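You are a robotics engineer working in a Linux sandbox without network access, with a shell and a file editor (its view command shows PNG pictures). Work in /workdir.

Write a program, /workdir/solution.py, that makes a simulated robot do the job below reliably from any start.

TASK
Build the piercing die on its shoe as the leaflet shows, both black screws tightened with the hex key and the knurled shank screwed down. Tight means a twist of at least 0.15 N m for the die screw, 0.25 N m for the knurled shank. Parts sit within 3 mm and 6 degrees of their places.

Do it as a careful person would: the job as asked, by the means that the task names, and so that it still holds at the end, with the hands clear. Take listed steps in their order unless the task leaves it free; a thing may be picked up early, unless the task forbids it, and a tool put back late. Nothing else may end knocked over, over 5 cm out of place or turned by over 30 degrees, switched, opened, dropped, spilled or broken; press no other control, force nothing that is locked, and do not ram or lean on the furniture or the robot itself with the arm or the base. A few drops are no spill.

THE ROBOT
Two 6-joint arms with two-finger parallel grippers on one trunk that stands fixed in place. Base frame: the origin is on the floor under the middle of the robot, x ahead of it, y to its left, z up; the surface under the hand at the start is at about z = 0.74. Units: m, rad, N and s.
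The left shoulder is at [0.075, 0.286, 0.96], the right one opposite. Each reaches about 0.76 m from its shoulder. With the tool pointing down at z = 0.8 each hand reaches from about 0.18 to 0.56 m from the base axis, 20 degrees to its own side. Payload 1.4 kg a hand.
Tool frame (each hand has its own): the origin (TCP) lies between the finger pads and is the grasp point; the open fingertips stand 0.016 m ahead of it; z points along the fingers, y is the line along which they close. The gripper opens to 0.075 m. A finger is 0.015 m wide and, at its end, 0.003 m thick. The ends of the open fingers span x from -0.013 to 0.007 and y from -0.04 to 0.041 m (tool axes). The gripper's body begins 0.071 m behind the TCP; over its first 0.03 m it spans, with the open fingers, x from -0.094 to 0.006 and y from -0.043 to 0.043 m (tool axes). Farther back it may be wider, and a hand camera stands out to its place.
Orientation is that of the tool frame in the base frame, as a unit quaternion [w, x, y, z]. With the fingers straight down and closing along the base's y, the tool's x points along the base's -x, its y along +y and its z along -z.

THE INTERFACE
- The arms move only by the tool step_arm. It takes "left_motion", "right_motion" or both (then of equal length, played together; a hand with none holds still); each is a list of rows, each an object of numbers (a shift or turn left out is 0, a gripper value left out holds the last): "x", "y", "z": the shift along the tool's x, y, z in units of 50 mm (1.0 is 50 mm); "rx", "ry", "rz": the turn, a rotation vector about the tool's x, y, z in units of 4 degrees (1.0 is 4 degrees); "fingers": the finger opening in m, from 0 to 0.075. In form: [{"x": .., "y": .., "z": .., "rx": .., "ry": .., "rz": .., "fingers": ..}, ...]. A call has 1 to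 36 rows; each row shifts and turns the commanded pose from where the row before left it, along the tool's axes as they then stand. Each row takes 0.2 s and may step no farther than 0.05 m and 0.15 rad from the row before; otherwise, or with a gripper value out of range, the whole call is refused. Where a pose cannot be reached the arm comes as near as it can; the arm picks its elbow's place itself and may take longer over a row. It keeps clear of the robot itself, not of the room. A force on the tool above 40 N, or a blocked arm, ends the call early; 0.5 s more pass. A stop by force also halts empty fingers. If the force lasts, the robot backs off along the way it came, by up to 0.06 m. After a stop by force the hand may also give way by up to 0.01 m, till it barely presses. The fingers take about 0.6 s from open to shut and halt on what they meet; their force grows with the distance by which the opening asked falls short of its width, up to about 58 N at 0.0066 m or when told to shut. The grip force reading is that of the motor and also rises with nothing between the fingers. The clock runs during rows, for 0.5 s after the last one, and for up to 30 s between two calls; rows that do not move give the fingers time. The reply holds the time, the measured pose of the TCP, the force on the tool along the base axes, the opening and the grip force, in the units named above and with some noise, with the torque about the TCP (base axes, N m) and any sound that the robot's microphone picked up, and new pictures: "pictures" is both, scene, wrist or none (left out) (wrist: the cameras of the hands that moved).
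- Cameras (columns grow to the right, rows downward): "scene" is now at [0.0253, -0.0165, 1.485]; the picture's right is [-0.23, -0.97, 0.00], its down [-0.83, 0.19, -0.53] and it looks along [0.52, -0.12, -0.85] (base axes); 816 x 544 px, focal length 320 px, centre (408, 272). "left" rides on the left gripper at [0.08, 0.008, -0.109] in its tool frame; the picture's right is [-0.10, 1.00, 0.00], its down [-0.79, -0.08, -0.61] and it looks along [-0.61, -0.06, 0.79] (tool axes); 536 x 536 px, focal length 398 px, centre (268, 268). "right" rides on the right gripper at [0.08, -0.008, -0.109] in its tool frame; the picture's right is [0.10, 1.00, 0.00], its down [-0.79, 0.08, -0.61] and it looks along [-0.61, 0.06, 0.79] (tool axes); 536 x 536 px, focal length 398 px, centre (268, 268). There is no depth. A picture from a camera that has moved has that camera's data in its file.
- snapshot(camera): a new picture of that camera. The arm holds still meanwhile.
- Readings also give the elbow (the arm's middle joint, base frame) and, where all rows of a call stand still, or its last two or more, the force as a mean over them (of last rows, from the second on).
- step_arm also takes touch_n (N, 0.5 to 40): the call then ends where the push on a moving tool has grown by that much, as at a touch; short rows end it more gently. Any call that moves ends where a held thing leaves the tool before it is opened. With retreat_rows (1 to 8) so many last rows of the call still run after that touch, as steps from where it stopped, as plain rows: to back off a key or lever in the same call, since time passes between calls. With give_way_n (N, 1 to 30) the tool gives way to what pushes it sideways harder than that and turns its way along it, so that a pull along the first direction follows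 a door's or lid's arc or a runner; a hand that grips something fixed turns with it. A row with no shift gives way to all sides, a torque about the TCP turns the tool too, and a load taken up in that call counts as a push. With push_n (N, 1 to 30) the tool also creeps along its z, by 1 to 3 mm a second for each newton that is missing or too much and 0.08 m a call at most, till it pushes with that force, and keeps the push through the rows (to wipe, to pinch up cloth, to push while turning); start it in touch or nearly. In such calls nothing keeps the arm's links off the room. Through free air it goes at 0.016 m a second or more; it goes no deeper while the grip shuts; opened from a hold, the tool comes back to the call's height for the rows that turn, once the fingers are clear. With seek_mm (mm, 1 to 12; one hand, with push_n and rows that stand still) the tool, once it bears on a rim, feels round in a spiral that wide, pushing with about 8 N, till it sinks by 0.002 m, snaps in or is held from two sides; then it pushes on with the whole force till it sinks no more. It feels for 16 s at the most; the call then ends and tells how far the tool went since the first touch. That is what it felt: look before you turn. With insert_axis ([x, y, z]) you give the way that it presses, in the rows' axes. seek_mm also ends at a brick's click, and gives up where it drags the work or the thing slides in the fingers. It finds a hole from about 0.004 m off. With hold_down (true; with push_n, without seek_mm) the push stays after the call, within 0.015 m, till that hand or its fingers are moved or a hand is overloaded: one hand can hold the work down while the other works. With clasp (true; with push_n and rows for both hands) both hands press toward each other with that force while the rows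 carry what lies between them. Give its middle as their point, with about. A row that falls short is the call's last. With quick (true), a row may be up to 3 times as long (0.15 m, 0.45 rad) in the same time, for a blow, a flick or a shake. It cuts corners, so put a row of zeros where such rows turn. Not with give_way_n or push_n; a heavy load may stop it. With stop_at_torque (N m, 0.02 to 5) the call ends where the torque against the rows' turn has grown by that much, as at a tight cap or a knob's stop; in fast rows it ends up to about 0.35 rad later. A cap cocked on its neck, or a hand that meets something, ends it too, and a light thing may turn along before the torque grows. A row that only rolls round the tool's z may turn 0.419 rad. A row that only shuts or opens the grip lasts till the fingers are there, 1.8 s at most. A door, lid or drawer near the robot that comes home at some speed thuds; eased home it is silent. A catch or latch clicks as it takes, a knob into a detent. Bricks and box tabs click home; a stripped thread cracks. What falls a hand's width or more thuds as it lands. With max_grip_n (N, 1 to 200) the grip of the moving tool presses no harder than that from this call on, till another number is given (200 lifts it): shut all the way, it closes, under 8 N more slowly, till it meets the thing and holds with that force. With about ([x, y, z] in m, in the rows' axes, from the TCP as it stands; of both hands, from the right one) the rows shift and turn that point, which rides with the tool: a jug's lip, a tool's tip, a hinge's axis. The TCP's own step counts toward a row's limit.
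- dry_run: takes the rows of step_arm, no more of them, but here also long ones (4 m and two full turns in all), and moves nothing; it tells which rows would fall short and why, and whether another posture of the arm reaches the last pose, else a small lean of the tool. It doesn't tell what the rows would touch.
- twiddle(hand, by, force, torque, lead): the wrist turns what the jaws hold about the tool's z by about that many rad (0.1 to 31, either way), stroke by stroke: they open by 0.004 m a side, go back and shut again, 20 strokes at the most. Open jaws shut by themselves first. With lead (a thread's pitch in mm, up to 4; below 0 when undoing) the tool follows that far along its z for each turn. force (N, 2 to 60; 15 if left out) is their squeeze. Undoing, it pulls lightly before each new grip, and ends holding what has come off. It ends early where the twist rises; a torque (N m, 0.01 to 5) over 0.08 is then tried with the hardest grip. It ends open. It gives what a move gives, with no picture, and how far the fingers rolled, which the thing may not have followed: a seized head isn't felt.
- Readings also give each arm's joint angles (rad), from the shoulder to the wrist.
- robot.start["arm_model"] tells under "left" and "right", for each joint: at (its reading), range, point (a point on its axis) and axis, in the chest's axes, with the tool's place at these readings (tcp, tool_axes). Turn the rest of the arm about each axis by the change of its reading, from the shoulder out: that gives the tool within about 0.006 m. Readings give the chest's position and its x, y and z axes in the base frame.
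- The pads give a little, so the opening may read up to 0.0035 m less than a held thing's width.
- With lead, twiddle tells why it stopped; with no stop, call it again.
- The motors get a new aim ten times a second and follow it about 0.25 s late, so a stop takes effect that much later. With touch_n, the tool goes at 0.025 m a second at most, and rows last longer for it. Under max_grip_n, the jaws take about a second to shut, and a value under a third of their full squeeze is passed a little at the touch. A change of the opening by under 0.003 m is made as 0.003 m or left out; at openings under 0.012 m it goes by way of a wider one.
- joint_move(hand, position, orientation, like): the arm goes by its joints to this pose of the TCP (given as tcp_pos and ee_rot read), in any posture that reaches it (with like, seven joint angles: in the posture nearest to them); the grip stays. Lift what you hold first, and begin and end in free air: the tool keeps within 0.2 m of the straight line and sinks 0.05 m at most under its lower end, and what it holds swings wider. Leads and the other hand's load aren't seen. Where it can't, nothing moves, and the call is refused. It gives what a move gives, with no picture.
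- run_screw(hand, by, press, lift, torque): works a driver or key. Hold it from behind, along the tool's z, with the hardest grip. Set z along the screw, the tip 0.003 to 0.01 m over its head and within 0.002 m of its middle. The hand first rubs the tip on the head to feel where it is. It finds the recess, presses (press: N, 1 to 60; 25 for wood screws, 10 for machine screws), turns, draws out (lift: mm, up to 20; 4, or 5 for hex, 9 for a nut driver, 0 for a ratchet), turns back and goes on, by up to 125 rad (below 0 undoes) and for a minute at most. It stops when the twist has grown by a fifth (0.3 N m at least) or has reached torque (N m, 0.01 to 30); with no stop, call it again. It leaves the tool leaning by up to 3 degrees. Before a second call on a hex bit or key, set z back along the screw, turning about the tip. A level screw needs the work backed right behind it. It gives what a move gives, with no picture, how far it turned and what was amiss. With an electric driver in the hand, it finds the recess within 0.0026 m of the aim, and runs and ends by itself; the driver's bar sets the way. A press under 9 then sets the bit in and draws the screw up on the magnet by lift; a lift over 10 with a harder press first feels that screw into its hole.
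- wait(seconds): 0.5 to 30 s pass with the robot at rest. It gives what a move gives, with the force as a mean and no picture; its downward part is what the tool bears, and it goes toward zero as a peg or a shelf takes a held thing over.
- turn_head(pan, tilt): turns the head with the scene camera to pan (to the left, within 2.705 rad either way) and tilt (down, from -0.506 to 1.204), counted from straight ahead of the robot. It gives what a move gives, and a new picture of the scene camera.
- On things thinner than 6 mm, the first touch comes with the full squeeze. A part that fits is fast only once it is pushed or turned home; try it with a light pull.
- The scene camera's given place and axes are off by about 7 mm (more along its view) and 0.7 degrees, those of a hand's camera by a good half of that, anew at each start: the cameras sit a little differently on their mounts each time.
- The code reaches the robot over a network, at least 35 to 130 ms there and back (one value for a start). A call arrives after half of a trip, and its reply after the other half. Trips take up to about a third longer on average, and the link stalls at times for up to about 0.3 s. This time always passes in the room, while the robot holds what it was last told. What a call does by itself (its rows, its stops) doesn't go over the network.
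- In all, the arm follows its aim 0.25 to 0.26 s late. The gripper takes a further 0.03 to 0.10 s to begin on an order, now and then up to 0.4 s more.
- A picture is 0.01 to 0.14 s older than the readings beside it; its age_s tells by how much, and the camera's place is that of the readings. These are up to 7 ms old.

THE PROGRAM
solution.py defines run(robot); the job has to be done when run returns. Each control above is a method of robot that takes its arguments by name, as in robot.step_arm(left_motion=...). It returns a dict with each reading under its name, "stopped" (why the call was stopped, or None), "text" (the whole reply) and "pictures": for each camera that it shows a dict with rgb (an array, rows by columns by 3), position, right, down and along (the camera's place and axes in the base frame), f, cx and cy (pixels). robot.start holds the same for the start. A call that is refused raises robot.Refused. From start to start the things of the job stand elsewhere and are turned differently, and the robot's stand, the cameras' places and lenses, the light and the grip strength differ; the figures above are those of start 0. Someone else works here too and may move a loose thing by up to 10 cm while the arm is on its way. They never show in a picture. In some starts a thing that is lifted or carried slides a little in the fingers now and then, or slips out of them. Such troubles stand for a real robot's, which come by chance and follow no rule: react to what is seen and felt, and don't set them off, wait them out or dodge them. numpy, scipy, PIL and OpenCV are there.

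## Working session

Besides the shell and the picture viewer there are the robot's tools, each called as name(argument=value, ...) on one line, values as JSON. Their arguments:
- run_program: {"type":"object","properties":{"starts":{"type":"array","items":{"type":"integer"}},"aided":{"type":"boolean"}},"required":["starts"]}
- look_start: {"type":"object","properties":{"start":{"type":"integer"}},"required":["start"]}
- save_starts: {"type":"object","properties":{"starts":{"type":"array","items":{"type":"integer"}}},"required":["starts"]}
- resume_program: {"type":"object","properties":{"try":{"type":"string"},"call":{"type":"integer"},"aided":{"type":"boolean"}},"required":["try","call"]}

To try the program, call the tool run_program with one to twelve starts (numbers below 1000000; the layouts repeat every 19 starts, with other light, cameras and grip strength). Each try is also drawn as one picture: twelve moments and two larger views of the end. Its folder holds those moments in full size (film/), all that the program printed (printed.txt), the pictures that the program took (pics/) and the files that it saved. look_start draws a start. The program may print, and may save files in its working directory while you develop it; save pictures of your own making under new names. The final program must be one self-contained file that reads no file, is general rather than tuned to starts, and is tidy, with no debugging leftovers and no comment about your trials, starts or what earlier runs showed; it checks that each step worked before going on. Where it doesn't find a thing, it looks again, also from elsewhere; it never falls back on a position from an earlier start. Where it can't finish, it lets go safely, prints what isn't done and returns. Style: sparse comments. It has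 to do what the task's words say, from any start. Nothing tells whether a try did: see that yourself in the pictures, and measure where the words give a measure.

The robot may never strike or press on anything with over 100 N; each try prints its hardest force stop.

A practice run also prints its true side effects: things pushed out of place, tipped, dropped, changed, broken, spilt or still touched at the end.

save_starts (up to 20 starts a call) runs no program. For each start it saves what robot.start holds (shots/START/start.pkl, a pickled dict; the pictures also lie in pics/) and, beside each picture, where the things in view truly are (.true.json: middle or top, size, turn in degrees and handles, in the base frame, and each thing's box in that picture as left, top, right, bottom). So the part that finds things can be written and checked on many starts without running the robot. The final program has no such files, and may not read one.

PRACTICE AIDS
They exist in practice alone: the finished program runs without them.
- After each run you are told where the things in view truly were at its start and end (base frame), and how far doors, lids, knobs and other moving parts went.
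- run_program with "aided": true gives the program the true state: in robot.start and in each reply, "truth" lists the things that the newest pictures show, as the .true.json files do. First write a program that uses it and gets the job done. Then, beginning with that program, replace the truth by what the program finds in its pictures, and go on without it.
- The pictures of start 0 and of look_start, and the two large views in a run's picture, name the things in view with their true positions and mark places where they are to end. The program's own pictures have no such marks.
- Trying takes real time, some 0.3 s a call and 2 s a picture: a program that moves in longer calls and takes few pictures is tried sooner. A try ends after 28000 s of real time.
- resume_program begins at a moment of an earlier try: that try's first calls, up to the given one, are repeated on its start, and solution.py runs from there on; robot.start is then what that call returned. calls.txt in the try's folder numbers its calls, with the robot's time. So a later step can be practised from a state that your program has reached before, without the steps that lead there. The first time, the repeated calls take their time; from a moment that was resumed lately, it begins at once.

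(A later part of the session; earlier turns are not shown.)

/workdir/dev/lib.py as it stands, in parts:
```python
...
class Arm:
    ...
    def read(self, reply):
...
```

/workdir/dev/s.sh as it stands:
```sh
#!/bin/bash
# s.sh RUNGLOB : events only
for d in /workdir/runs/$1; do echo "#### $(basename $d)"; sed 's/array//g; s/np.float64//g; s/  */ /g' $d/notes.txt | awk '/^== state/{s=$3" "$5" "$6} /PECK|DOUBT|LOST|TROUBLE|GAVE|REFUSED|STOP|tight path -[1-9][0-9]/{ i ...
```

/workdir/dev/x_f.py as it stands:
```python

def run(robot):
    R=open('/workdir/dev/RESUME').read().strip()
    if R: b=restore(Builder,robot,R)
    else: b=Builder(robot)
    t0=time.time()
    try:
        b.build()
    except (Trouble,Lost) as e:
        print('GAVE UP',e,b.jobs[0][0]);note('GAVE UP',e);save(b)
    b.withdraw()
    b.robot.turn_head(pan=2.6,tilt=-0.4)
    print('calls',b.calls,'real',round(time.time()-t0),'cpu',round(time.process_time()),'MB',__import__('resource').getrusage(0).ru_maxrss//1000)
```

View /workdir/runs/058_start12/film.png

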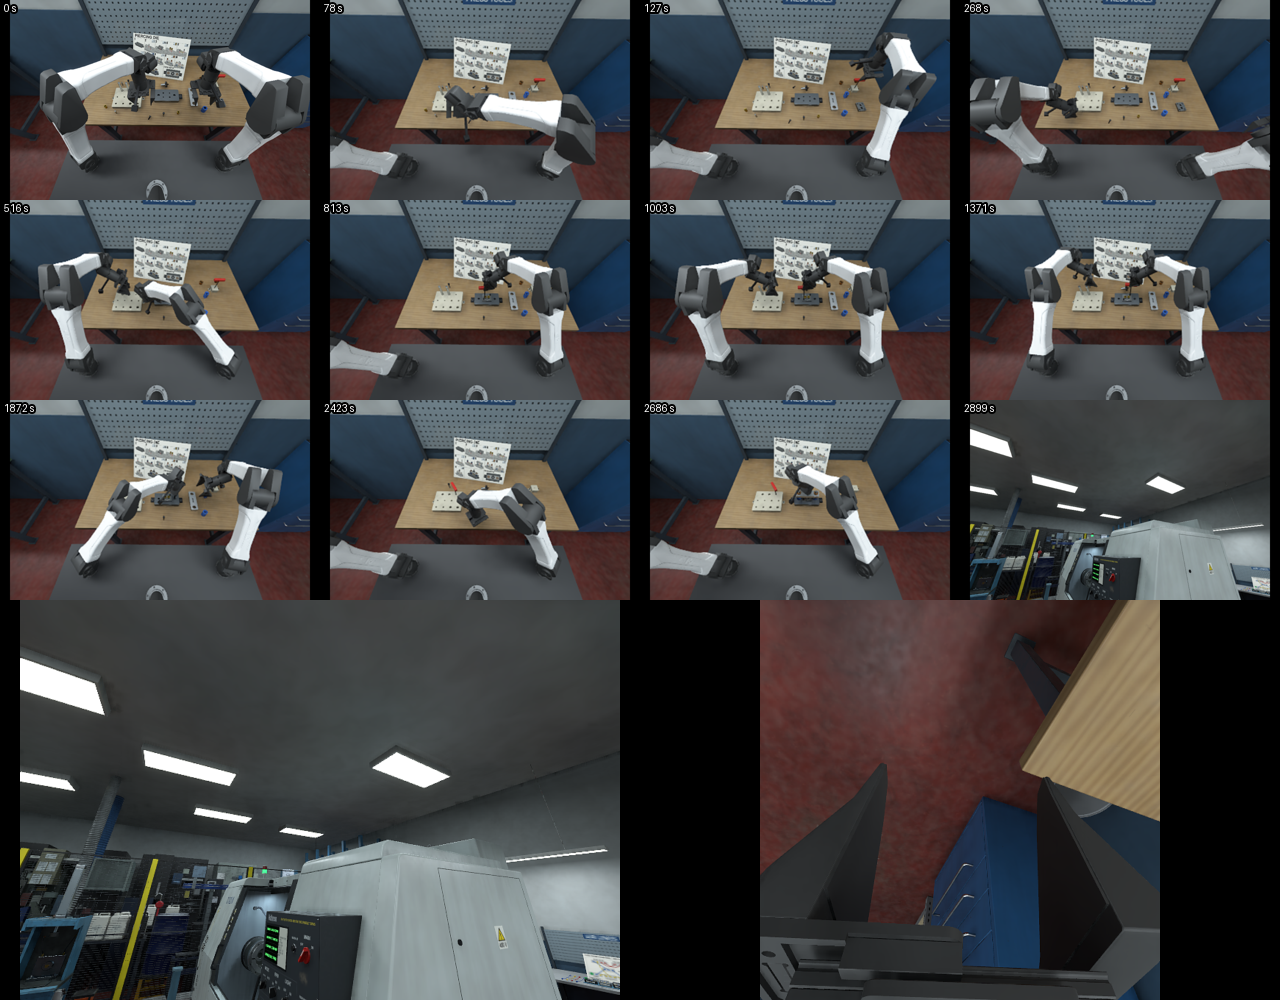

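```bash
cd /workdir && cat dev/build.py && python - <<'E'
s=open('/workdir/dev/x_f.py').read()
s=s.replace("R=open('/workdir/dev/RESUME').read().strip()","R='@RESUME@'")
open('/workdir/dev/x_f.py','w').write(s)
E
```

```text
import sys,glob,re,os
os.chdir('/workdir')
final='final' in sys.argv
main=[a for a in sys.argv[1:] if a!='final']
files=sorted(f for f in glob.glob('src/m*.py') if not (main and 'main' in f))+main
s=''.join(open(f).read() for f in files)
if final:
    s=''.join(l for l in s.splitlines(True) if '#dbg' not in l)
    s=re.sub(r'\n{4,}','\n\n\n',s)
open('solution.py','w').write(s)
open('dev/lib.py','w').write(''.join(open(f).read() for f in sorted(glob.glob('src/m*.py'))))
compile(s,'solution.py','exec')
```

```bash
cd /workdir && sed -i "s|^if final:|s=s.replace('@RESUME@',open('dev/RESUME').read().strip())\nif final:|" dev/build.py && : > dev/RESUME && python dev/build.py dev/x_common.py dev/x_f.py && grep -n "    R=" solution.py
```

```text
2667:    R=''
```

run_program(starts=[31,49,67,22,23,24,28,32], aided=true)

```text
start 31: the program ran to its end; ended at 2642 s after 1933 calls; force stops 0; side effects: none; picture: runs/059_start31/film.png
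truly, at the start (base frame, m): guide pillar middle [0.543, 0.27, 0.801], turned -90.0 degrees; dowel pin middle [0.369, 0.284, 0.757], turned 172.0 degrees; die button middle [0.412, 0.364, 0.752], turned 144.0 degrees; die spring middle [0.547, -0.357, 0.765], turned 126.0 degrees; guide bush middle [0.677, -0.346, 0.753], turned 128.0 degrees; punch middle [0.627, 0.233, 0.764], turned -68.0 degrees; guide pillar middle [0.543, 0.22, 0.801], turned -90.0 degrees; dowel pin middle [0.614, 0.283, 0.757], turned 108.0 degrees; die button middle [0.371, -0.137, 0.752], turned 150.0 degrees; die spring middle [0.392, -0.313, 0.765], turned -86.0 degrees; punch middle [0.352, -0.037, 0.764], turned -54.0 degrees; die block middle [0.453, -0.449, 0.748], turned 5.0 degrees; punch plate middle [0.502, -0.255, 0.749], turned 0.0 degrees; die screw middle [0.336, 0.058, 0.745], turned 155.0 degrees; die screw middle [0.633, 0.038, 0.745], turned -33.0 degrees; knurled shank middle [0.61, -0.05, 0.759], turned 85.0 degrees
truly, at the end (base frame, m): 
calls 1932 real 2004 cpu 191 MB 471

start 49: the program ran to its end; ended at 2376 s after 1945 calls; force stops 0; side effects: none; picture: runs/059_start49/film.png
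truly, at the start (base frame, m): guide pillar middle [0.493, 0.02, 0.801], turned -90.0 degrees; dowel pin middle [0.47, -0.145, 0.745], turned 91.0 degrees; die button middle [0.592, -0.227, 0.752], turned -157.0 degrees; die spring middle [0.593, -0.31, 0.765], turned -51.0 degrees; guide bush middle [0.563, -0.41, 0.753], turned 141.0 degrees; punch middle [0.268, -0.139, 0.764], turned -49.0 degrees; guide pillar middle [0.493, -0.03, 0.801], turned -90.0 degrees; dowel pin middle [0.273, 0.0, 0.757], turned 141.0 degrees; die button middle [0.393, -0.187, 0.752], turned 148.0 degrees; die spring middle [0.371, -0.68, 0.765], turned -109.0 degrees; guide bush middle [0.343, -0.433, 0.753], turned -73.0 degrees; punch middle [0.297, -0.04, 0.764], turned 120.0 degrees; die block middle [0.565, -0.508, 0.748], turned 109.0 degrees; punch plate middle [0.391, -0.557, 0.749], turned 34.0 degrees; die screw middle [0.33, -0.108, 0.745], turned -119.0 degrees; die screw middle [0.548, -0.163, 0.745], turned 70.0 degrees
truly, at the end (base frame, m): guide pillar middle [0.493, 0.02, 0.801], turned -90.0 degrees; die button middle [0.458, -0.297, 0.778], turned 171.0 degrees; guide bush middle [0.563, -0.41, 0.753], turned 141.0 degrees; punch middle [0.268, -0.139, 0.764], turned -49.0 degrees; guide pillar middle [0.493, -0.03, 0.801], turned -90.0 degrees; die button middle [0.458, -0.322, 0.778], turned 66.0 degrees; die spring middle [0.371, -0.68, 0.765], turned -109.0 degrees; guide bush middle [0.343, -0.433, 0.753], turned -73.0 degrees; punch middle [0.297, -0.04, 0.764], turned 120.0 degrees; die block middle [0.458, -0.31, 0.773], turned 90.0 degrees; punch plate middle [0.391, -0.557, 0.749], turned 34.0 degrees; die screw middle [0.476, -0.333, 0.774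], turned 129.0 degrees; die screw middle [0.44, -0.287, 0.774], turned 97.0 degrees; knurled shank middle [0.347, -0.361, 0.759], turned -38.0 degrees
GAVE UP the key could not be brought to its place put the key back
calls 1944 real 1736 cpu 181 MB 385

start 67: the program ran to its end; ended at 2556 s after 1805 calls; force stops 0; side effects: none; picture: runs/059_start67/film.png
truly, at the start (base frame, m): guide pillar middle [0.543, 0.22, 0.801], turned -90.0 degrees; dowel pin middle [0.587, -0.014, 0.757], turned -38.0 degrees; die button middle [0.43, -0.002, 0.752], turned 83.0 degrees; guide bush middle [0.374, -0.194, 0.753], turned -37.0 degrees; punch middle [0.368, -0.016, 0.764], turned 57.0 degrees; guide pillar middle [0.543, 0.17, 0.801], turned -90.0 degrees; dowel pin middle [0.521, 0.28, 0.745], turned 91.0 degrees; die button middle [0.406, -0.114, 0.752], turned 1.0 degrees; die spring middle [0.428, -0.058, 0.765], turned 76.0 degrees; punch middle [0.556, 0.062, 0.764], turned 72.0 degrees; die block middle [0.523, -0.293, 0.748], turned -118.0 degrees; punch plate middle [0.394, -0.373, 0.749], turned 59.0 degrees; die screw middle [0.684, 0.146, 0.745], turned -37.0 degrees; die screw middle [0.587, 0.175, 0.745], turned 67.0 degrees; knurled shank middle [0.631, 0.066, 0.759], turned 138.0 degrees
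truly, at the end (base frame, m): guide pillar middle [0.509, -0.168, 0.8], turned -148.0 degrees; die button middle [0.508, -0.098, 0.778], turned -126.0 degrees; die spring middle [0.507, -0.052, 0.79], turned 107.0 degrees; guide bush middle [0.509, -0.168, 0.829], turned -126.0 degrees; punch middle [0.508, -0.122, 0.819], turned -167.0 degrees; guide pillar middle [0.507, -0.052, 0.8], turned -91.0 degrees; die button middle [0.508, -0.123, 0.778], turned -176.0 degrees; die spring middle [0.508, -0.168, 0.79], turned 92.0 degrees; guide bush middle [0.507, -0.052, 0.829], turned -128.0 degrees; punch middle [0.507, -0.097, 0.819], turned 119.0 degrees; die block middle [0.508, -0.11, 0.773], turned -90.0 degrees; punch plate middle [0.508, -0.11, 0.824], turned -89.0 degrees; die screw middle [0.49, -0.087, 0.774], turned 70.0 degrees; knurled shank middle [0.508, -0.11, 0.859], turned 117.0 degrees
calls 1804 real 1967 cpu 205 MB 415

start 22: the program ran to its end; ended at 2093 s after 1447 calls; force stops 0; side effects: none; picture: runs/059_start22/film.png
truly, at the start (base frame, m): guide pillar middle [0.443, 0.22, 0.801], turned -90.0 degrees; dowel pin middle [0.214, -0.033, 0.757], turned 19.0 degrees; die button middle [0.27, 0.174, 0.752], turned 64.0 degrees; die spring middle [0.275, -0.344, 0.765], turned 85.0 degrees; guide bush middle [0.587, -0.532, 0.753], turned -84.0 degrees; punch middle [0.564, -0.083, 0.764], turned 45.0 degrees; guide pillar middle [0.443, 0.17, 0.801], turned -90.0 degrees; dowel pin middle [0.381, 0.311, 0.757], turned 160.0 degrees; die button middle [0.482, -0.001, 0.752], turned -92.0 degrees; die spring middle [0.339, -0.284, 0.765], turned -128.0 degrees; guide bush middle [0.527, -0.19, 0.753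], turned -89.0 degrees; punch middle [0.564, -0.02, 0.764], turned 122.0 degrees; die block middle [0.297, -0.119, 0.748], turned 11.0 degrees; punch plate middle [0.38, -0.488, 0.749], turned 91.0 degrees; die screw middle [0.441, 0.336, 0.745], turned 40.0 degrees; die screw middle [0.516, -0.065, 0.745], turned -145.0 degrees
truly, at the end (base frame, m): guide pillar middle [0.409, -0.168, 0.8], turned -73.0 degrees; dowel pin middle [0.39, -0.133, 0.762], turned 124.0 degrees; guide bush middle [0.408, -0.052, 0.829], turned -22.0 degrees; guide pillar middle [0.408, -0.052, 0.8], turned -89.0 degrees; guide bush middle [0.41, -0.168, 0.83], turned 94.0 degrees; die block middle [0.408, -0.11, 0.773], turned 90.0 degrees; punch plate middle [0.409, -0.109, 0.824], turned -89.0 degrees; die screw middle [0.39, -0.087, 0.774], turned 173.0 degrees; knurled shank middle [0.409, -0.109, 0.859], turned 173.0 degrees
calls 1446 real 1688 cpu 152 MB 409

start 23: the program ran to its end; ended at 2641 s after 1812 calls; force stops 0; side effects: none; picture: runs/059_start23/film.png
truly, at the start (base frame, m): dowel pin middle [0.36, 0.018, 0.757], turned 19.0 degrees; die button middle [0.666, 0.149, 0.752], turned -165.0 degrees; die spring middle [0.569, -0.287, 0.765], turned 66.0 degrees; punch middle [0.314, -0.094, 0.764], turned -107.0 degrees; guide pillar middle [0.493, 0.17, 0.801], turned -90.0 degrees; dowel pin middle [0.577, 0.118, 0.757], turned -4.0 degrees; die button middle [0.272, -0.011, 0.752], turned 10.0 degrees; die spring middle [0.627, -0.001, 0.765], turned -157.0 degrees; punch middle [0.547, -0.051, 0.764], turned 103.0 degrees; die block middle [0.393, -0.288, 0.748], turned 119.0 degrees; punch plate middle [0.405,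 -0.465, 0.749], turned -74.0 degrees; die screw middle [0.342, -0.04, 0.745], turned 161.0 degrees; die screw middle [0.533, 0.017, 0.745], turned 152.0 degrees; knurled shank middle [0.304, -0.141, 0.759], turned 68.0 degrees
truly, at the end (base frame, m): guide pillar middle [0.457, -0.052, 0.8], turned -89.0 degrees; punch middle [0.457, -0.122, 0.819], turned 180.0 degrees; guide pillar middle [0.458, -0.168, 0.8], turned -168.0 degrees; dowel pin middle [0.476, -0.087, 0.763], turned -48.0 degrees; die spring middle [0.457, -0.052, 0.79], turned -171.0 degrees; guide bush middle [0.456, -0.052, 0.83], turned 174.0 degrees; punch middle [0.457, -0.097, 0.819], turned 166.0 degrees; die block middle [0.458, -0.11, 0.773], turned -90.0 degrees; punch plate middle [0.457, -0.11, 0.824], turned 91.0 degrees; die screw middle [0.476, -0.133, 0.774], turned 129.0 degrees; knurled shank middle [0.457, -0.11, 0.859], turned -117.0 degrees
calls 1811 real 1937 cpu 172 MB 394

start 24: the program ran to its end; ended at 1746 s after 1319 calls; force stops 0; side effects: die key on the floor; picture: runs/059_start24/film.png
truly, at the start (base frame, m): guide pillar middle [0.443, 0.22, 0.801], turned -90.0 degrees; dowel pin middle [0.268, -0.089, 0.757], turned 175.0 degrees; die button middle [0.256, 0.218, 0.752], turned 31.0 degrees; die spring middle [0.432, -0.527, 0.765], turned -177.0 degrees; guide bush middle [0.504, -0.3, 0.753], turned -120.0 degrees; punch middle [0.506, 0.082, 0.764], turned -141.0 degrees; guide pillar middle [0.443, 0.17, 0.801], turned -90.0 degrees; dowel pin middle [0.328, -0.005, 0.757], turned -52.0 degrees; die button middle [0.292, -0.011, 0.752], turned 174.0 degrees; die spring middle [0.284, -0.247, 0.765], turned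 -157.0 degrees; guide bush middle [0.357, -0.277, 0.753], turned -104.0 degrees; punch middle [0.605, 0.206, 0.764], turned 135.0 degrees; die block middle [0.488, -0.389, 0.748], turned 161.0 degrees; punch plate middle [0.327, -0.341, 0.749], turned -3.0 degrees; die screw middle [0.511, 0.158, 0.745], turned -147.0 degrees; die screw middle [0.52, 0.02, 0.745], turned -23.0 degrees
truly, at the end (base frame, m): guide pillar middle [0.443, 0.22, 0.801], turned -90.0 degrees; punch middle [0.506, 0.082, 0.764], turned -141.0 degrees; guide pillar middle [0.443, 0.17, 0.801], turned -90.0 degrees; guide bush middle [0.357, -0.277, 0.753], turned -104.0 degrees; punch middle [0.605, 0.206, 0.764], turned 135.0 degrees; punch plate middle [0.327, -0.341, 0.749], turned -3.0 degrees
GAVE UP no key is to be seen tighten the screws
calls 1318 real 1296 cpu 147 MB 478

start 28: the program ran to its end; ended at 3097 s after 2358 calls; force stops 0; side effects: none; picture: runs/059_start28/film.png
truly, at the start (base frame, m): dowel pin middle [0.374, 0.264, 0.757], turned -3.0 degrees; die button middle [0.644, 0.185, 0.752], turned -153.0 degrees; die spring middle [0.403, -0.169, 0.765], turned -81.0 degrees; guide bush middle [0.622, -0.156, 0.753], turned 146.0 degrees; punch middle [0.447, -0.055, 0.764], turned -115.0 degrees; guide pillar middle [0.543, 0.22, 0.801], turned -90.0 degrees; dowel pin middle [0.435, 0.019, 0.757], turned 126.0 degrees; die spring middle [0.568, -0.197, 0.765], turned 87.0 degrees; guide bush middle [0.36, -0.431, 0.753], turned -146.0 degrees; punch middle [0.623, -0.08, 0.764], turned 107.0 degrees; die block middle [0.604, -0.339, 0.748], turned -143.0 degrees; punch plate middle [0.379, -0.271, 0.749], turned 11.0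 degrees; die screw middle [0.557, 0.079, 0.745], turned 174.0 degrees; die screw middle [0.36, 0.341, 0.745], turned -32.0 degrees; knurled shank middle [0.319, -0.039, 0.759], turned 80.0 degrees
truly, at the end (base frame, m): punch middle [0.508, -0.072, 0.819], turned -114.0 degrees; punch plate middle [0.508, -0.06, 0.824], turned 92.0 degrees; knurled shank middle [0.508, -0.06, 0.859], turned -166.0 degrees
calls 2357 real 2224 cpu 159 MB 415

start 32: the program ran to its end; ended at 2119 s after 1817 calls; force stops 0; side effects: none; picture: runs/059_start32/film.png
truly, at the start (base frame, m): guide pillar middle [0.543, 0.37, 0.801], turned -90.0 degrees; dowel pin middle [0.65, 0.235, 0.757], turned 108.0 degrees; die button middle [0.631, 0.059, 0.752], turned -134.0 degrees; die spring middle [0.399, -0.391, 0.765], turned -151.0 degrees; guide bush middle [0.613, -0.055, 0.753], turned -33.0 degrees; punch middle [0.408, 0.469, 0.764], turned 22.0 degrees; dowel pin middle [0.473, 0.463, 0.757], turned -170.0 degrees; die button middle [0.352, 0.273, 0.752], turned -38.0 degrees; die spring middle [0.399, -0.07, 0.765], turned -2.0 degrees; guide bush middle [0.512, -0.21, 0.753], turned -127.0 degrees; punch middle [0.627, 0.446, 0.764], turned -30.0 degrees; die block middle [0.608, -0.148, 0.748], turned -24.0 degrees; punch plate middle [0.406, -0.187, 0.749], turned 58.0 degrees; die screw middle [0.328, 0.063, 0.745], turned -149.0 degrees; die screw middle [0.577, 0.16, 0.745], turned -127.0 degrees; knurled shank middle [0.456, 0.188, 0.758], turned 45.0 degrees
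truly, at the end (base frame, m): guide pillar middle [0.543, 0.37, 0.801], turned -90.0 degrees; die button middle [0.508, 0.052, 0.778], turned 157.0 degrees; punch middle [0.408, 0.469, 0.764], turned 22.0 degrees; punch middle [0.627, 0.446, 0.764], turned -30.0 degrees; die block middle [0.508, 0.04, 0.773], turned 90.0 degrees; die screw middle [0.49, 0.063, 0.779], turned 154.0 degrees; knurled shank middle [0.456, 0.188, 0.758], turned 45.0 degrees
GAVE UP no key is to be seen tighten the screws
calls 1816 real 1501 cpu 123 MB 488
```

```bash
cd /workdir; dev/s.sh '059*' 60 900; cat dev/k9.py | head -30; cat dev/sec.sh
```

```text
#### 059_start22
[920 a pillar]+++
#### 059_start23
[347 a screw] LOST screw is not where it was;
[486  ]  STOP right None [('right hand out of reach, approached as f;  STOP right None [('right hand out of reach, approached as f;
[852  ] TROUBLE key has slipped in the fingers;
[1693 a shank] TROUBLE right hand lands on something;
#### 059_start24
[728  ] TROUBLE key has slipped in the fingers;  STOP right None [('right hand out of reach, approached as f; LOST key is not where it was; GAVE UP no key is to be seen;
#### 059_start28
[310 a button]+
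[363 a button]+
[415 a screw]  STOP right None [('right hand out of reach, approached as f;
[542  ] TROUBLE key has slipped in the fingers;
[1059  ]  STOP left None [('left hand out of reach, approached as far;
[1134  ] TROUBLE key has slipped in the fingers;
[1280  ] TROUBLE key has slipped in the fingers;
[2276 the shank]  STOP left None [('left hand out of reach, approached as far;
#### 059_start31
[790  ] TROUBLE key has slipped in the fingers;
[1302 a pillar] TROUBLE left hand lands on something;
#### 059_start32
[375 a screw]+
[497  ] TROUBLE key has slipped in the fingers;++++++++++++++ LOST key does not stand in its hole; GAVE UP no key is to be seen;
#### 059_start49
[377 a screw] DOUBT;
[819  ] TROUBLE key has slipped in the fingers;
[1210  ]++++++ LOST key does not stand in its hole;
[1460 the key] LOST key did not come between the fingers; LOST key did not come between the fingers; LOST key did not come between the fingers; LOST key did not come between the fingers; LOST key did not come between the fingers; LOST key did not come between the fingers; LOST key did not come between the fingers; LOST key did not come between the fingers; GAVE UP key could not be brought to its place;
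#### 059_start67
[221 a pin]+
import re,glob,sys,numpy as np
np.set_printoptions(precision=1,suppress=True,linewidth=200)
for d in sorted(glob.glob('/workdir/runs/'+sys.argv[1])):
    L=open(d+'/notes.txt').read().split('\n');rows=[];last=None
    def flush():
        global rows
        if len(rows)>2:
            S=np.array([r[0] for r in rows]);A=np.array([r[1] for r in rows]);Y=np.array([r[2] for r in rows])
            print(d[-11:],tilt,'n',len(rows),'slip',S.sum(0)[[0,2,4]],'first',S[0,[0,2,4]],'astray',A[0],A[-1],'turns',(-np.diff(Y)%360).astype(int)[:9])
        rows=[]
    for l in L:
        if l.startswith('key plan'): tilt=l.split()[3:6:2]
        if l.startswith('== state'): flush()
        if ' track ' in l:
            v=re.findall(r'\[([^\]]*)\]',l);last=(np.array(v[1].split(),float),np.array(v[2].split(),float))
        if l.startswith('  head'):
            m=re.search(r'\]\), ([-\d.]+),',l);rows.append((*last,float(m.group(1)) if m else 0))
    flush()
#!/bin/bash
# sec.sh RUN state [grep -v] [head] [skip] [width]
f=$(ls -d /workdir/runs/$1 | tail -1)/notes.txt
awk "/^== state $2( |\$)/{f=1} f" $f | sed 's/array//g; s/np.float64//g; s/  */ /g; s/\[ /[/g; s/ \]/]/g; s/hand out of reach, approached as far as the arm can//' | grep -v "sight\| part \|overview${3:+\|$3}" | cut -c1-${6:-170} | tail -n +${5:-1} | head -${4:-40}
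```

```bash
cd /workdir && for r in 059_start22 059_start23 059_start24 059_start28 059_start31 059_start32 059_start49 059_start67 057_start7 057_start12 057_start17 057_start21 057_start27 057_start33; do echo "## $r"; sed 's/array//g; s/np.float64//g; s/  */ /g; s/\[ /[/g; s/ \]/]/g' runs/$r/notes.txt | awk '/^key plan/{printf "\nPLAN %s %s skew %s %s %s\n",$4,$6,$7,$8,$9} /^ held/{gsub(/[\[\]]/,""); printf "(%.0f,%.0f,%.0f|%.0f) ",$2,$3,$4,$5} /^ steady/{printf "S "} /TROUBLE the key/{printf "SLIP"}' | grep -v '^$' | cut -c1-620; echo; done
```

```text
## 059_start22
PLAN right 24.0 skew 0 [126, 126]
(-0,0,-2|1) S (0,0,-2|1) (0,0,-3|1) (2,0,0|2) (2,0,2|2) (2,0,2|2) (2,0,2|2) (2,0,2|2) (3,0,2|2) (3,0,2|2) (3,0,2|2) (3,0,2|2) (3,0,2|1) (3,0,2|1) (3,-0,2|2) (3,0,2|2) S (3,0,3|1) (3,0,2|1) (4,0,2|1) (4,0,2|1) (4,0,2|1) (5,0,4|3) (5,0,5|3) (5,0,5|3) (5,0,5|3) (6,0,4|3) (6,0,4|3) (6,0,4|3) (6,0,4|2) (6,0,4|3) 

## 059_start23
PLAN right 40.0 skew 12 [126, 126]
(-2,0,1|0) S (-2,0,2|1) (-2,0,2|1) (-2,0,2|1) (-1,0,2|1) (-1,0,2|2) (-1,0,2|2) (-1,0,1|2) (-0,0,1|3) (0,0,1|3) (0,0,0|5) (1,0,-0|5) (1,0,-1|6) (2,0,-0|8) (2,0,0|10) (2,0,0|10) (3,0,0|10) (3,0,0|10) (3,0,0|11) (3,0,0|11) S (3,0,0|11) (3,0,-0|11) (4,0,-1|11) (4,0,-1|11) (4,0,-1|11) (5,0,-1|12) (5,0,-1|12) (6,0,-1|12) (6,0,-1|12) SLIP
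PLAN right 40.0 skew 12 [126] 
(2,0,-2|1) S (3,0,-2|1) (3,0,-3|1) (3,0,-2|0) (3,0,-2|1) (3,0,-3|1) (4,0,-3|2) (4,0,-3|2) (4,0,-2|2) (4,0,-3|2) 

## 059_start24
PLAN right 16.0 skew 0 [126, 126]
(0,-0,-1|0) S (1,0,2|3) (1,0,2|3) (1,0,2|3) (1,0,2|3) (1,0,2|3) (1,0,2|3) (1,0,2|3) (2,0,2|2) (1,0,2|3) (2,0,2|3) (2,0,2|5) (2,0,2|5) (3,0,2|6) (2,0,2|5) (2,0,2|6) S (2,0,3|6) (2,0,3|5) (2,0,3|5) (3,0,3|9) (3,0,5|14) SLIP
PLAN 0.42 tilt skew 0 [-7. 0.

## 059_start28
PLAN right 48.0 skew 17 [126, 126]
(1,-0,3|3) S (-0,0,6|3) (-0,0,6|3) (0,0,7|4) (0,0,7|4) (1,0,7|5) (1,0,7|6) (1,0,7|6) (2,0,7|7) (2,0,8|7) (2,0,8|7) (2,0,7|7) (3,0,7|7) (3,0,8|8) (3,0,8|8) (4,0,8|8) (4,0,8|8) (4,0,8|9) (5,0,8|9) (5,0,8|9) (6,0,8|9) (6,0,8|10) (6,0,8|10) (7,0,8|10) SLIP
PLAN right 48.0 skew 17 [126, 126]
(0,0,-4|2) S (2,0,-5|4) (3,0,-5|4) (4,0,-7|3) S (5,0,-8|3) (5,0,-8|1) (5,0,-8|0) (6,0,-8|1) SLIP
PLAN right 48.0 skew 17 [126] 
(4,0,-2|4) S (6,0,-3|4) (6,0,-3|3) (6,0,-4|3) (6,0,-4|3) (6,0,-4|3) (5,0,-5|1) (6,0,-4|1) (6,0,-4|1) (7,0,-4|1) (7,0,-4|3) (7,0,-4|4) (7,0,-4|6) (8,0,-3|7) (8,0,-3|8) (9,0,-3|8) (8,0,-4|8) (9,0,-3|9) (9,0,-4|9) (9,0,-4|9) SLIP
PLAN right 48.0 skew 17 [126] 
(-2,0,2|1) S (-2,0,3|2) (-2,0,3|3) 

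## 059_start31
PLAN right 48.0 skew 17 [126, 126]
(-2,0,0|2) S (-4,0,2|2) (-4,0,2|3) (-2,0,4|3) (-2,0,4|3) (-1,0,4|4) (-1,0,4|4) (-1,0,4|4) (-1,0,5|4) (-0,0,5|4) (-0,0,5|5) (0,0,5|4) (0,0,5|5) (1,0,5|4) (2,0,7|5) (2,0,7|4) (3,0,7|4) S (4,0,7|5) (4,0,7|5) (4,0,7|5) (4,0,7|5) (5,0,7|5) (5,0,7|5) (5,0,7|5) (6,0,7|5) (6,0,7|5) (6,0,7|6) (7,0,7|6) (7,0,7|6) SLIP
PLAN right 48.0 skew 17 [126] 
(-0,0,0|0) S (0,0,0|0) (0,0,-0|0) (1,0,-0|0) (1,0,-0|1) (1,0,-1|0) 
PLAN 1.93 tilt skew 56 [-3.09 0.
PLAN 2.1 tilt skew 56 [-3.09 0.

## 059_start32
PLAN right 64.0 skew 22 [126, 126]
(-1,-0,4|2) S (-2,-0,6|2) (-1,-0,7|2) (-1,-0,7|2) (-1,0,7|2) (-1,0,7|2) (-1,0,8|2) (-0,0,8|2) (-0,0,8|2) (0,0,8|2) (1,0,8|2) (1,0,9|2) (1,0,9|2) (2,0,9|2) (2,0,9|2) (3,0,9|3) (3,0,9|3) (3,0,9|3) (4,0,9|3) (4,0,9|2) SLIP

## 059_start49
PLAN right 56.0 skew 12 [126, 126]
(1,0,0|1) S (1,0,1|1) (1,0,1|1) (1,0,1|1) (1,0,1|2) (2,0,1|3) (2,0,2|3) (2,0,2|4) (2,0,2|4) (3,0,2|4) (3,0,2|4) (3,0,2|5) (4,0,2|5) (4,0,2|5) (4,0,2|5) (4,0,2|6) (5,0,3|6) S (6,0,3|7) (6,0,3|8) (6,0,3|10) (6,0,3|13) SLIP
PLAN right 56.0 skew 12 [126] 
(2,0,-2|1) S (4,0,-2|1) (3,0,-2|0) (4,0,-2|1) (4,0,-2|1) (4,0,-2|2) (5,0,-2|2) (5,0,-2|2) (5,0,-2|3) (6,0,-2|3) (6,0,-2|4) (6,0,-3|5) (7,0,-3|5) 
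PLAN 1.13 tilt skew 0 [0. 9.18
PLAN 0.97 tilt skew 0 [0. 10.54
PLAN 1.13 tilt skew 0 [0. 9.18
PLAN 1.01 tilt skew 0 [0. 10.54
PLAN 3.48 tilt skew 0 [0. 7.1
PLAN 1.13 tilt skew 0 [0. 9.18
PLAN 3.48 tilt skew 0 [0. 7.1
PLAN 0.99 tilt skew 0 [0. 10.54
PLAN 0.77 tilt skew 180 [-0. -10.28
PLAN 0.54 tilt skew 0 [-0. -10.

## 059_start67
PLAN right 48.0 skew 17 [126, 126]
(-2,-0,3|0) S (-3,0,5|1) (-3,0,5|1) (-3,0,5|2) (-3,0,6|2) (-2,0,5|2) (-2,0,6|2) (-2,0,6|2) (-2,0,6|2) (-1,0,6|2) (-1,0,5|2) (-1,0,5|3) (-0,0,6|3) (0,0,6|3) (0,0,6|3) (0,0,6|3) (1,0,5|3) S (1,0,4|4) (2,0,4|4) (2,0,4|4) (2,0,4|4) (3,0,4|4) (3,0,4|4) (3,0,4|5) (3,0,4|5) (4,0,5|5) (4,0,5|5) (4,0,5|5) (5,0,5|5) (5,0,5|6) (6,0,4|6) (6,0,4|6) (6,0,4|6) (6,0,5|6) (6,0,5|7) 

## 057_start7
PLAN right 40.0 skew 6 [126, 126]
(0,0,-0|1) S (1,0,-1|1) (1,0,-0|0) (1,0,-0|0) (1,0,0|0) (1,0,0|1) (1,0,1|1) (2,0,0|1) (2,0,0|1) (2,0,-0|3) (2,0,-0|3) (2,0,-1|4) (5,0,1|2) (6,0,2|2) (6,0,2|2) (6,0,2|2) (6,0,2|2) (9,0,4|1) (10,0,4|1) SLIP
PLAN right 40.0 skew 6 [126, 126]
(-1,0,-1|1) S (-2,0,-1|0) (-2,0,-2|0) (-1,0,-2|1) S (1,0,-2|2) (1,0,-2|2) (1,0,-2|0) (2,0,-2|0) (2,0,-2|1) (2,0,-3|2) (2,0,-3|2) (3,0,-3|3) (3,0,-3|3) (3,0,-3|4) (3,0,-3|4) (3,0,-3|6) (4,-0,-4|6) (4,-0,-4|7) (4,-0,-4|7) (4,-0,-5|7) 

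## 057_start12
PLAN right 48.0 skew 17 [126, 126]
(4,-0,8|1) S (3,-0,9|2) (3,-0,10|2) SLIP
PLAN right 48.0 skew 17 [126, 126]
(1,0,-0|1) S (1,0,-0|0) (1,0,0|1) (1,0,0|1) (1,0,0|1) (1,0,1|1) (1,0,1|1) (1,0,1|1) (2,0,1|1) (2,0,1|2) (2,0,1|2) (2,0,1|2) (3,0,1|3) (3,0,1|2) (3,0,1|3) (4,0,1|3) (4,0,1|3) (4,0,1|3) S (7,0,3|1) (8,0,2|1) (8,0,1|1) (9,0,1|1) (10,0,1|2) (11,0,3|0) SLIP
PLAN right 48.0 skew 17 [126] 
(-3,0,-1|1) S (-4,0,0|0) (-4,0,0|0) (-0,0,3|2) (2,0,4|2) (3,0,5|2) (4,0,5|3) (5,0,5|3) (5,0,5|3) (5,0,4|3) 
PLAN 3.79 tilt skew 0 [-0. -11.44
PLAN 3.79 tilt skew 0 [-0. -11.44
PLAN 3.79 tilt skew 0 [-0. -11.44
PLAN 3.79 tilt skew 0 [-0. -11.44
PLAN 3.79 tilt skew 0 [-0. -11.44
PLAN 3.79 tilt skew 0 [-0. -11.44
PLAN 3.79 tilt skew 0 [-0. -11.44
PLAN 3.79 tilt skew 0 [-0. -11.44
PLAN 3.79 tilt skew 0 [-0. -11.44
PLAN 3.79 tilt skew 0 [-0. -11.44

## 057_start17
PLAN right 16.0 skew 0 [126, 126]
(0,-0,-1|1) S (0,-0,-1|1) (0,-0,-1|1) (1,0,-1|1) (1,0,-1|1) (1,0,-1|1) (1,0,-1|1) (1,0,-1|1) (1,0,-1|1) (1,0,-1|1) (1,0,-2|1) (1,0,-2|1) (1,0,-2|1) (1,0,-2|1) (1,0,-1|1) (1,0,-1|1) S (1,0,-1|1) (1,0,-1|1) (1,0,-1|1) (1,0,-1|1) (1,0,-1|1) (1,0,-1|1) (1,0,-1|1) (2,0,-1|1) (2,0,-1|1) (2,0,-1|1) (2,0,-1|1) (2,0,-1|1) (2,0,-1|1) (2,0,-2|1) (2,0,-2|1) (2,0,-2|1) 

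## 057_start21
PLAN right 8.0 skew 0 [126, 126]
(0,-0,0|1) S (0,-0,0|1) (0,-0,1|1) (0,-0,0|1) (0,-0,0|1) (0,-0,0|1) (0,-0,0|0) (0,-0,0|0) (0,-0,0|0) (0,-0,0|0) (0,-0,0|0) (1,-0,0|0) (0,-0,0|0) (0,-0,0|0) (1,-0,0|0) (1,-0,0|0) S (1,-0,0|0) (1,-0,0|0) (1,-0,0|0) (1,-0,0|0) (1,-0,0|0) (1,-0,0|0) (1,-0,0|0) (1,-0,0|0) (1,-0,0|0) (1,-0,0|0) (1,-0,0|0) (1,-0,0|0) (1,-0,0|0) (1,-0,0|0) 

## 057_start27
PLAN right 40.0 skew 12 [126, 126]
(2,0,2|2) S (4,0,3|2) (4,0,3|2) (4,0,3|2) (4,0,3|2) (4,0,3|1) (4,0,3|1) (5,0,3|1) (5,0,3|1) (5,0,3|1) (5,0,3|0) (6,0,3|0) (6,0,3|0) (7,0,5|1) (8,0,5|1) (8,0,5|1) (8,0,5|1) (10,0,9|3) SLIP
PLAN right 40.0 skew 12 [126, 126]
(-2,0,-0|2) S (-2,0,-0|3) (-2,0,0|3) (-2,0,-0|3) (-1,0,-0|3) (-1,0,-0|3) (-1,0,-0|3) (-1,0,-1|3) S (-0,0,-1|3) (-0,0,-1|5) (-0,0,-1|6) (0,0,-2|6) (0,0,-1|6) (1,0,-2|6) (1,0,-2|6) (1,0,-2|6) (1,0,-2|7) (2,0,-2|7) (2,0,-2|5) (3,0,-1|5) (2,0,-1|5) (3,0,-0|4) (4,0,0|4) (4,0,1|4) (5,0,2|4) 

## 057_start33
PLAN right 32.0 skew 6 [126, 126]
(3,0,-1|1) S (4,0,-2|1) (3,0,-2|1) (4,0,-2|1) (4,0,-2|1) (4,0,-2|1) (4,0,-2|1) (4,0,-2|1) (4,0,-2|1) (4,0,-2|1) (4,0,-2|1) (5,0,-2|1) (5,0,-3|2) (5,0,-3|2) (5,0,-3|2) (5,0,-3|2) (5,0,-3|2) S (6,0,-3|2) (6,0,-4|3) (6,0,-4|3) (6,0,-4|4) (6,0,-4|4) (6,0,-4|4) (6,0,-4|5) (7,0,-4|5) (7,0,-4|5) (7,0,-4|6) (7,0,-4|6) (7,0,-4|6) (8,0,-5|6) (8,0,-5|6) 
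```

```bash
cd /workdir && f(){ sed 's/array//g; s/np.float64//g; s/  */ /g; s/\[ /[/g; s/ \]/]/g' runs/$1/notes.txt; }; f 059_start24 | grep -v "wide\|host" | awk '/^== state 728/{f=1} f' | cut -c1-210 | sed -n '12,75p'
```

```text
 miss [2.01 0.3 -0.2]
 miss [0.16 0.14 -1.59]
 in [0.04 -0.04 -4.2] [0.2 -0.1 2.3]
 wound 125.81 Tz 0.07 [] F [-3.9 -2.7 -1.3] off [-1.29 -0.94 0.36]
 track 2 0.81 150 [1.7 -2.16 0.6] slip [0.06 -0.05 -0.15 -0.03 0.15 -0.06] arm [0.56 -1.24 -0.1] [0.41 0.31 0.43]
 held [2.12 0.06 2.62] 5.46 
 head [388.28 -80.97 53.5] 0.32 (([1.72, -6.03, 0.31]), 7.0, 0)
 miss [-0.38 0.5 -0.46]
 in [0.38 0.34 -5.81] [0.9 0.2 3.3]
 wound 125.34 Tz 0.08 [] F [-2.3 -1.6 0.5] off [-1.16 -3.37 1.12]
 track 2 0.8 147 [0.68 -2.12 -0.27] slip [-0.15 0.04 0.23 0.03 -0.04 0.01] arm [-0.43 -1.56 -0.77] [0.42 0.32 0.43]
 held [2.03 0.09 2.76] 5.49 
 head [388.28 -80.97 53.5] 0.63 (([1.72, -6.03, 0.63]), -113.0, 0)
 miss [-0.31 0.21 -0.92]
 in [-0.18 -0.58 -4.88] [0.2 0.9 -0.6]
 wound 125.55 Tz 0.08 [] F [-4.4 -2.9 -2.8] off [-1.93 -1.52 0.17]
 track 2 0.73 137 [0.6 4.53 -0.4] slip [0.14 0.01 1.15 0.14 -5.65 -0.06] arm [-0.13 -0.72 -0.47] [0.52 0.33 0.46]
 held [2.58 0.11 3.41] 8.88 
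 head [388.28 -80.97 53.5] 0.95 (([1.72, -6.03, -0.05]), 127.0, 0)
 miss [0.21 0.48 -0.42]
 in [2.12 0.79 -5.37] [-0.1 0.3 0.2]
 wound 125.86 Tz 0.05 [] F [4.7 3. -0.3] off [-0.04 3.34 0.42]
 SLID 0 0.59 133 0.79 128 [-0.64 2.21 -0.73]
 track 2 0.79 128 [-0.18 6.93 -1.37] slip [-0.04 0.12 0.87 0.01 -1.86 -0.11] arm [-0.35 -1.02 -0.25] [0.41 0.34 0.47]
 held [2.88 0.42 5.46] 13.54 
TROUBLE the key has slipped in the fingers
 tight path -1.64 right [391.17 -86.62 172.89] [518.94 -480.12 152.93] 11.45
 STOP right None [('right hand out of reach, approached as far as the arm can', 'row 21 (row 21: joint 6 at its end (1 is at the shoulder); short by 0.003 m and 0.07 rad)')] [-3.3 -2.3 0.1] 17.0
 tight path -1.64 right [344.04 -472.67 367.29] [518.94 -480.12 152.93] 11.45
 vantages 100 [(434, 98, 17)] barred 0
 track 2 0.83 113 [1.21 -5.18 -1.45] slip [-0.72 -0.02 -0.75 0.01 -2.37 0.05] arm [0.03 -1.22 -0.06] [0.54 0.33 0.49]
 miss [15.48 -4.01 1.93]
 miss [18.66 -1.08 -0.56]
 miss [18.65 -1.75 2.03]
 lay down [282.35 -496.3 111.85] 0.3
 track 1 0.84 38 [0.2 -0.32 -0.29] slip [-0.15 -0.05 0.52 -0.04 -0.25 -0.] arm [0. -0. -0.] [0.48 0.24 0.45]
 miss [1.28 0.36 0.48]
 down -0.92 -1 [-2.35 -2.07] F [-3.2 2.7 0.1] 1.0
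key plan right 0.42 0.97 tilt 0 [-7. 0. 107.] drop 0 [285. -500. 59.] to [521.48 -483.63 5.65]
 spot key q -2.97 0.85 share 0.07 71 [-11. -11. 0.] [0.59 0.49 0.02 0.21]
LOST the key is not where it was
sweep 72 9 0 0
sweep 195 18 4 0
sweep 619 36 160 3
 lag right [-1.32 -3.69 -3.24] [1.52 1.11 0.56] None
sweep 636 36 178 0
 part plate [330.11 -337.74 9.] 0 2.0 18464 5.3
 part shank [532.06 -82.63 19.06] 108 2.24 5065 8.0
 part spring [435.71 -522.4 25.] 0 1.93 3472 5.94
 part bush [505.7 -293.21 13.5] 0 2.14 2361 7.73
 part bush [358.12 -271.66 13.5] 0 2.26 2411 5.75
 part spring [285.51 -243.35 25.] 0 1.72 2821 4.15
 part pillar [439.26 176.18 61.] 0 1.74 1720 4.1
 part pillar [438.62 226.17 61.] 0 1.65 1538 4.58
 part punch [600. 214.67 23.5] 0 2.05 783 6.39
 part punch [502.99 89.96 23.5] 0 1.96 756 8.0
 lag left [-1.67 5.32 -3.64] [2.14 0.98 0.45] None
 lag left [-3.66 -0.24 -4.2] [-0.81 -1.35 -0.59] None
sweep 619 36 181 7
GAVE UP no key is to be seen
== state 1316 
```

```bash
cd /workdir && f(){ sed 's/array//g; s/np.float64//g; s/  */ /g; s/\[ /[/g; s/ \]/]/g' runs/$1/notes.txt; }; f 059_start32 | grep -E "key plan|way back|sight key|^key |^stand " | head; f 059_start32 | grep -v "wide" | awk '/TROUBLE the key has/{f=1} f' | cut -c1-190 | head -60; cd dev; ls ../runs/059_start32/shots | awk -F_ '$1>690' | grep png | head -70 | tr '\n' ' '
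```

```text
key 2.03 4.88 0.67 [-5. 6.5 0.] [628.15 -340.52 5.86] 90.21
stand 2.11 5.0 0.76 [0.5 -0.5 0.] [627.78 -340.5 0.04] 90.1
 sight key 0.92 120 [-1. 0.35 0.5]
key plan 17.67 right tilt 64.0 22 [126, 126]
 sight key 0.92 147 [0.51 -4.58 0.42]
 way back 10.0 0.3 0.3
 sight key 0.19 99 [2.83 -0.94 3.2]
TROUBLE the key has slipped in the fingers
 vantages 100 [(475, 138, 15), (377, 95, 7)] barred 1
 host right 0.0 0 [0. 0. 0. 0. 0. 0.] [2. 2. 2.]
 host left 0.82 60 [-1.45 0.41 -2.93 -0.08 -0.02 0.] [1.39 1.3 0.64]
 host left 0.55 51 [1.12 0.49 -0.78 0.21 -0.02 -0.02] [0.54 1.88 0.47]
 track 3 0.83 238 [-5.29 6.56 -1.73] slip [1.48 -0.04 -1.03 0.09 0.71 -0.13] arm [-3.64 1.23 -0.73] [0.88 0.38 0.47]
 miss [-1.5 -0.02 -1.45]
 miss [-0.53 -0.3 -1.61]
 down 11.69 5.96 [3.12 0.3] F [-1.9 1.8 5.] -1.1
 host right 0.0 0 [0. 0. 0. 0. 0. 0.] [2. 2. 2.]
 host left 0.34 50 [1.02 0.3 -1.03 0.19 -0.01 -0.] [3.5 3.5 3.5]
 host left 0.92 59 [-2.54 -0.6 -3.62 -0.08 -0.05 0.02] [1.38 1.27 0.64]
 track 3 0.89 221 [0.29 0.21 0.59] slip [-0.33 -0. 0.02 0. -0.55 0.04] arm [-3.76 2.01 -0.34] [1.85 0.67 1.05]
 foot [4.84 -2.55 -4.49]
 PECK 0.0 0.0 inf
 lag left [-4.79 2.83 -2.79] [-1.19 1.87 -0.64] None
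 host right 0.0 0 [0. 0. 0. 0. 0. 0.] [2. 2. 2.]
 host left 1.0 60 [-2.54 -0.55 -3.6 -0.07 -0.05 0.01] [1.38 1.27 0.64]
 host left 0.49 51 [1. 0.59 -0.94 0.22 -0.05 -0.03] [0.55 1.89 0.48]
 track 3 0.85 231 [-1.86 0.31 -1.98] slip [0.15 -0. -0.25 0.02 -0.12 -0.01] arm [-5.57 2.3 -2.3] [0.88 0.38 0.51]
 miss [-0.11 -0.55 -0.94]
 down 12.52 6.99 [2.26 -2.18] F [0.8 0.3 4.6] 0.0
 host right 0.0 0 [0. 0. 0. 0. 0. 0.] [2. 2. 2.]
 host left 0.41 49 [1.06 0.47 -0.9 0.19 -0.04 -0.02] [3.5 3.5 3.5]
 host left 0.86 57 [-0.83 1.2 -3.51 -0.09 0.01 0.] [1.38 1.28 0.64]
 track 3 0.91 219 [0.26 -0.37 0.82] slip [-0.21 0.01 0.25 0.01 0.1 0.01] arm [-5.36 1.99 -1.53] [1.84 0.68 0.74]
 foot [4.22 -2.62 -5.81]
 PECK -0.0 0.0 inf
 lag left [-5.87 2.71 -2.38] [-0.37 -0.29 -0.7] None
 host right 0.0 0 [0. 0. 0. 0. 0. 0.] [2. 2. 2.]
 host left 1.0 60 [-1.3 0.66 -3.72 -0.1 0.01 0.] [1.39 1.27 0.64]
 host left 0.31 51 [0.34 0.14 -0.5 0.17 -0.02 -0.01] [3.5 3.5 3.5]
 track 3 0.9 231 [-0.11 -0.68 0.93] slip [-0.29 0.03 0.4 0.06 0.2 -0.01] arm [-5.49 1.36 -0.66] [1.73 0.65 0.66]
 miss [1.29 -1.04 -0.7]
 miss [-0.85 0.32 -1.93]
 down 14.85 9.38 [1.08 -1.52] F [-3.3 -0.1 5.1] 0.4
 host right 0.0 0 [0. 0. 0. 0. 0. 0.] [2. 2. 2.]
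 host left 0.37 49 [0.81 0.2 -0.81 0.18 -0.01 -0.03] [3.5 3.5 3.5]
 host left 0.96 56 [-2.3 0.04 -4.02 -0.08 -0.01 0.01] [1.39 1.28 0.64]
 track 3 0.9 226 [1.04 1.14 1.3] slip [-0.13 -0. 0.13 0.04 -0.07 0.04] arm [-4.56 2.64 0.6] [1.83 0.68 0.86]
 foot [3.86 0.28 -3.6]
 PECK -0.41 1.75 inf
 lag left [-3.68 3.14 -1.3] [-0.81 0.22 -0.33] None
 host right 0.0 0 [0. 0. 0. 0. 0. 0.] [2. 2. 2.]
 host left 1.0 60 [-1.98 0.28 -3.49 -0.1 -0.03 0.01] [1.4 1.27 0.64]
 host left 0.51 51 [1.68 0.36 -0.75 0.19 0.01 0.] [0.54 1.89 0.47]
 track 3 0.82 240 [-2.17 1.36 -4.2] slip [0.57 -0.02 -0.22 0.03 0.59 -0.04] arm [-6.18 3.27 -3.33] [0.85 0.37 0.47]
 miss [0.86 0.91 -2.14]
 miss [0.5 0.08 -2.03]
 down 11.26 1.44 [3.41 -3.74] F [-4.4 -0.3 6.5] 0.8
 host right 0.0 0 [0. 0. 0. 0. 0. 0.] [2. 2. 2.]
 host left 0.2 50 [0.16 0.46 -0.36 0.15 -0.04 -0.01] [3.5 3.5 3.5]
 host left 0.86 59 [-0.72 1.48 -3.98 -0.06 0.03 0.01] [1.4 1.28 0.65]
 track 3 0.91 216 [1.11 0.44 0.66] slip [-0.33 -0.01 -0.2 0.03 -0.68 0.07] arm [-5.5 4.29 -2.93] [1.83 0.71 0.87]
 foot [6.36 -3.14 -7.66]
 PECK -1.72 0.52 inf
 host right 0.0 0 [0. 0. 0. 0. 0. 0.] [2. 2. 2.]
 host left 1.0 60 [-0.85 1.28 -3.91 -0.09 0.02 0.] [1.38 1.28 0.64]
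 host left 0.59 51 [1.44 0.55 -0.84 0.18 0.02 -0.] [0.56 1.9 0.47]
 track 3 0.83 238 [-1.34 0.44 -3.04] slip [0.25 0.01 0.19 0.08 0.65 -0.02] arm [-6.42 4.2 -5.78] [0.89 0.38 0.55]
0702_094_track.png 0702_095_track.png 0702_096_track.png 0724_097_track.png 0724_098_track.png 0724_099_track.png 0747_100_track.png 0747_101_track.png 0747_102_track.png 0763_103_track.png 0763_104_track.png 0763_105_track.png 0778_106_track.png 0778_107_track.png 0778_108_track.png 0799_109_track.png 0799_110_track.png 0799_111_track.png 0820_112_track.png 0820_113_track.png 0820_114_track.png 0838_115_track.png 0838_116_track.png 0838_117_track.png 0856_118_track.png 0856_119_track.png 0856_120_track.png 0871_121_track.png 0871_122_track.png 0871_123_track.png 0892_124_track.png 0892_125_track.png 0892_126_track.png 0906_127_track.png 0906_128_track.png 0906_129_track.png 0923_130_nohost.png 0923_131_track.png 0923_132_track.png 0923_133_track.png 0932_134_track.png 0932_135_track.png 0932_136_track.png 0946_137_nohost.png 0946_138_track.png 0946_139_track.png 0946_140_track.png 0956_141_nohost.png 0956_142_track.png 0956_143_track.png 0956_144_track.png 0972_145_nohost.png 0972_146_track.png 0972_147_track.png 0972_148_track.png 0982_149_track.png 0982_150_track.png 0982_151_track.png 1001_152_nohost.png 1001_153_track.png 1001_154_track.png 1001_155_track.png 1010_156_track.png 1010_157_track.png 1010_158_track.png 1026_159_nohost.png 1026_160_track.png 1026_161_track.png 1026_162_track.png 1037_163_nohost.png 
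```

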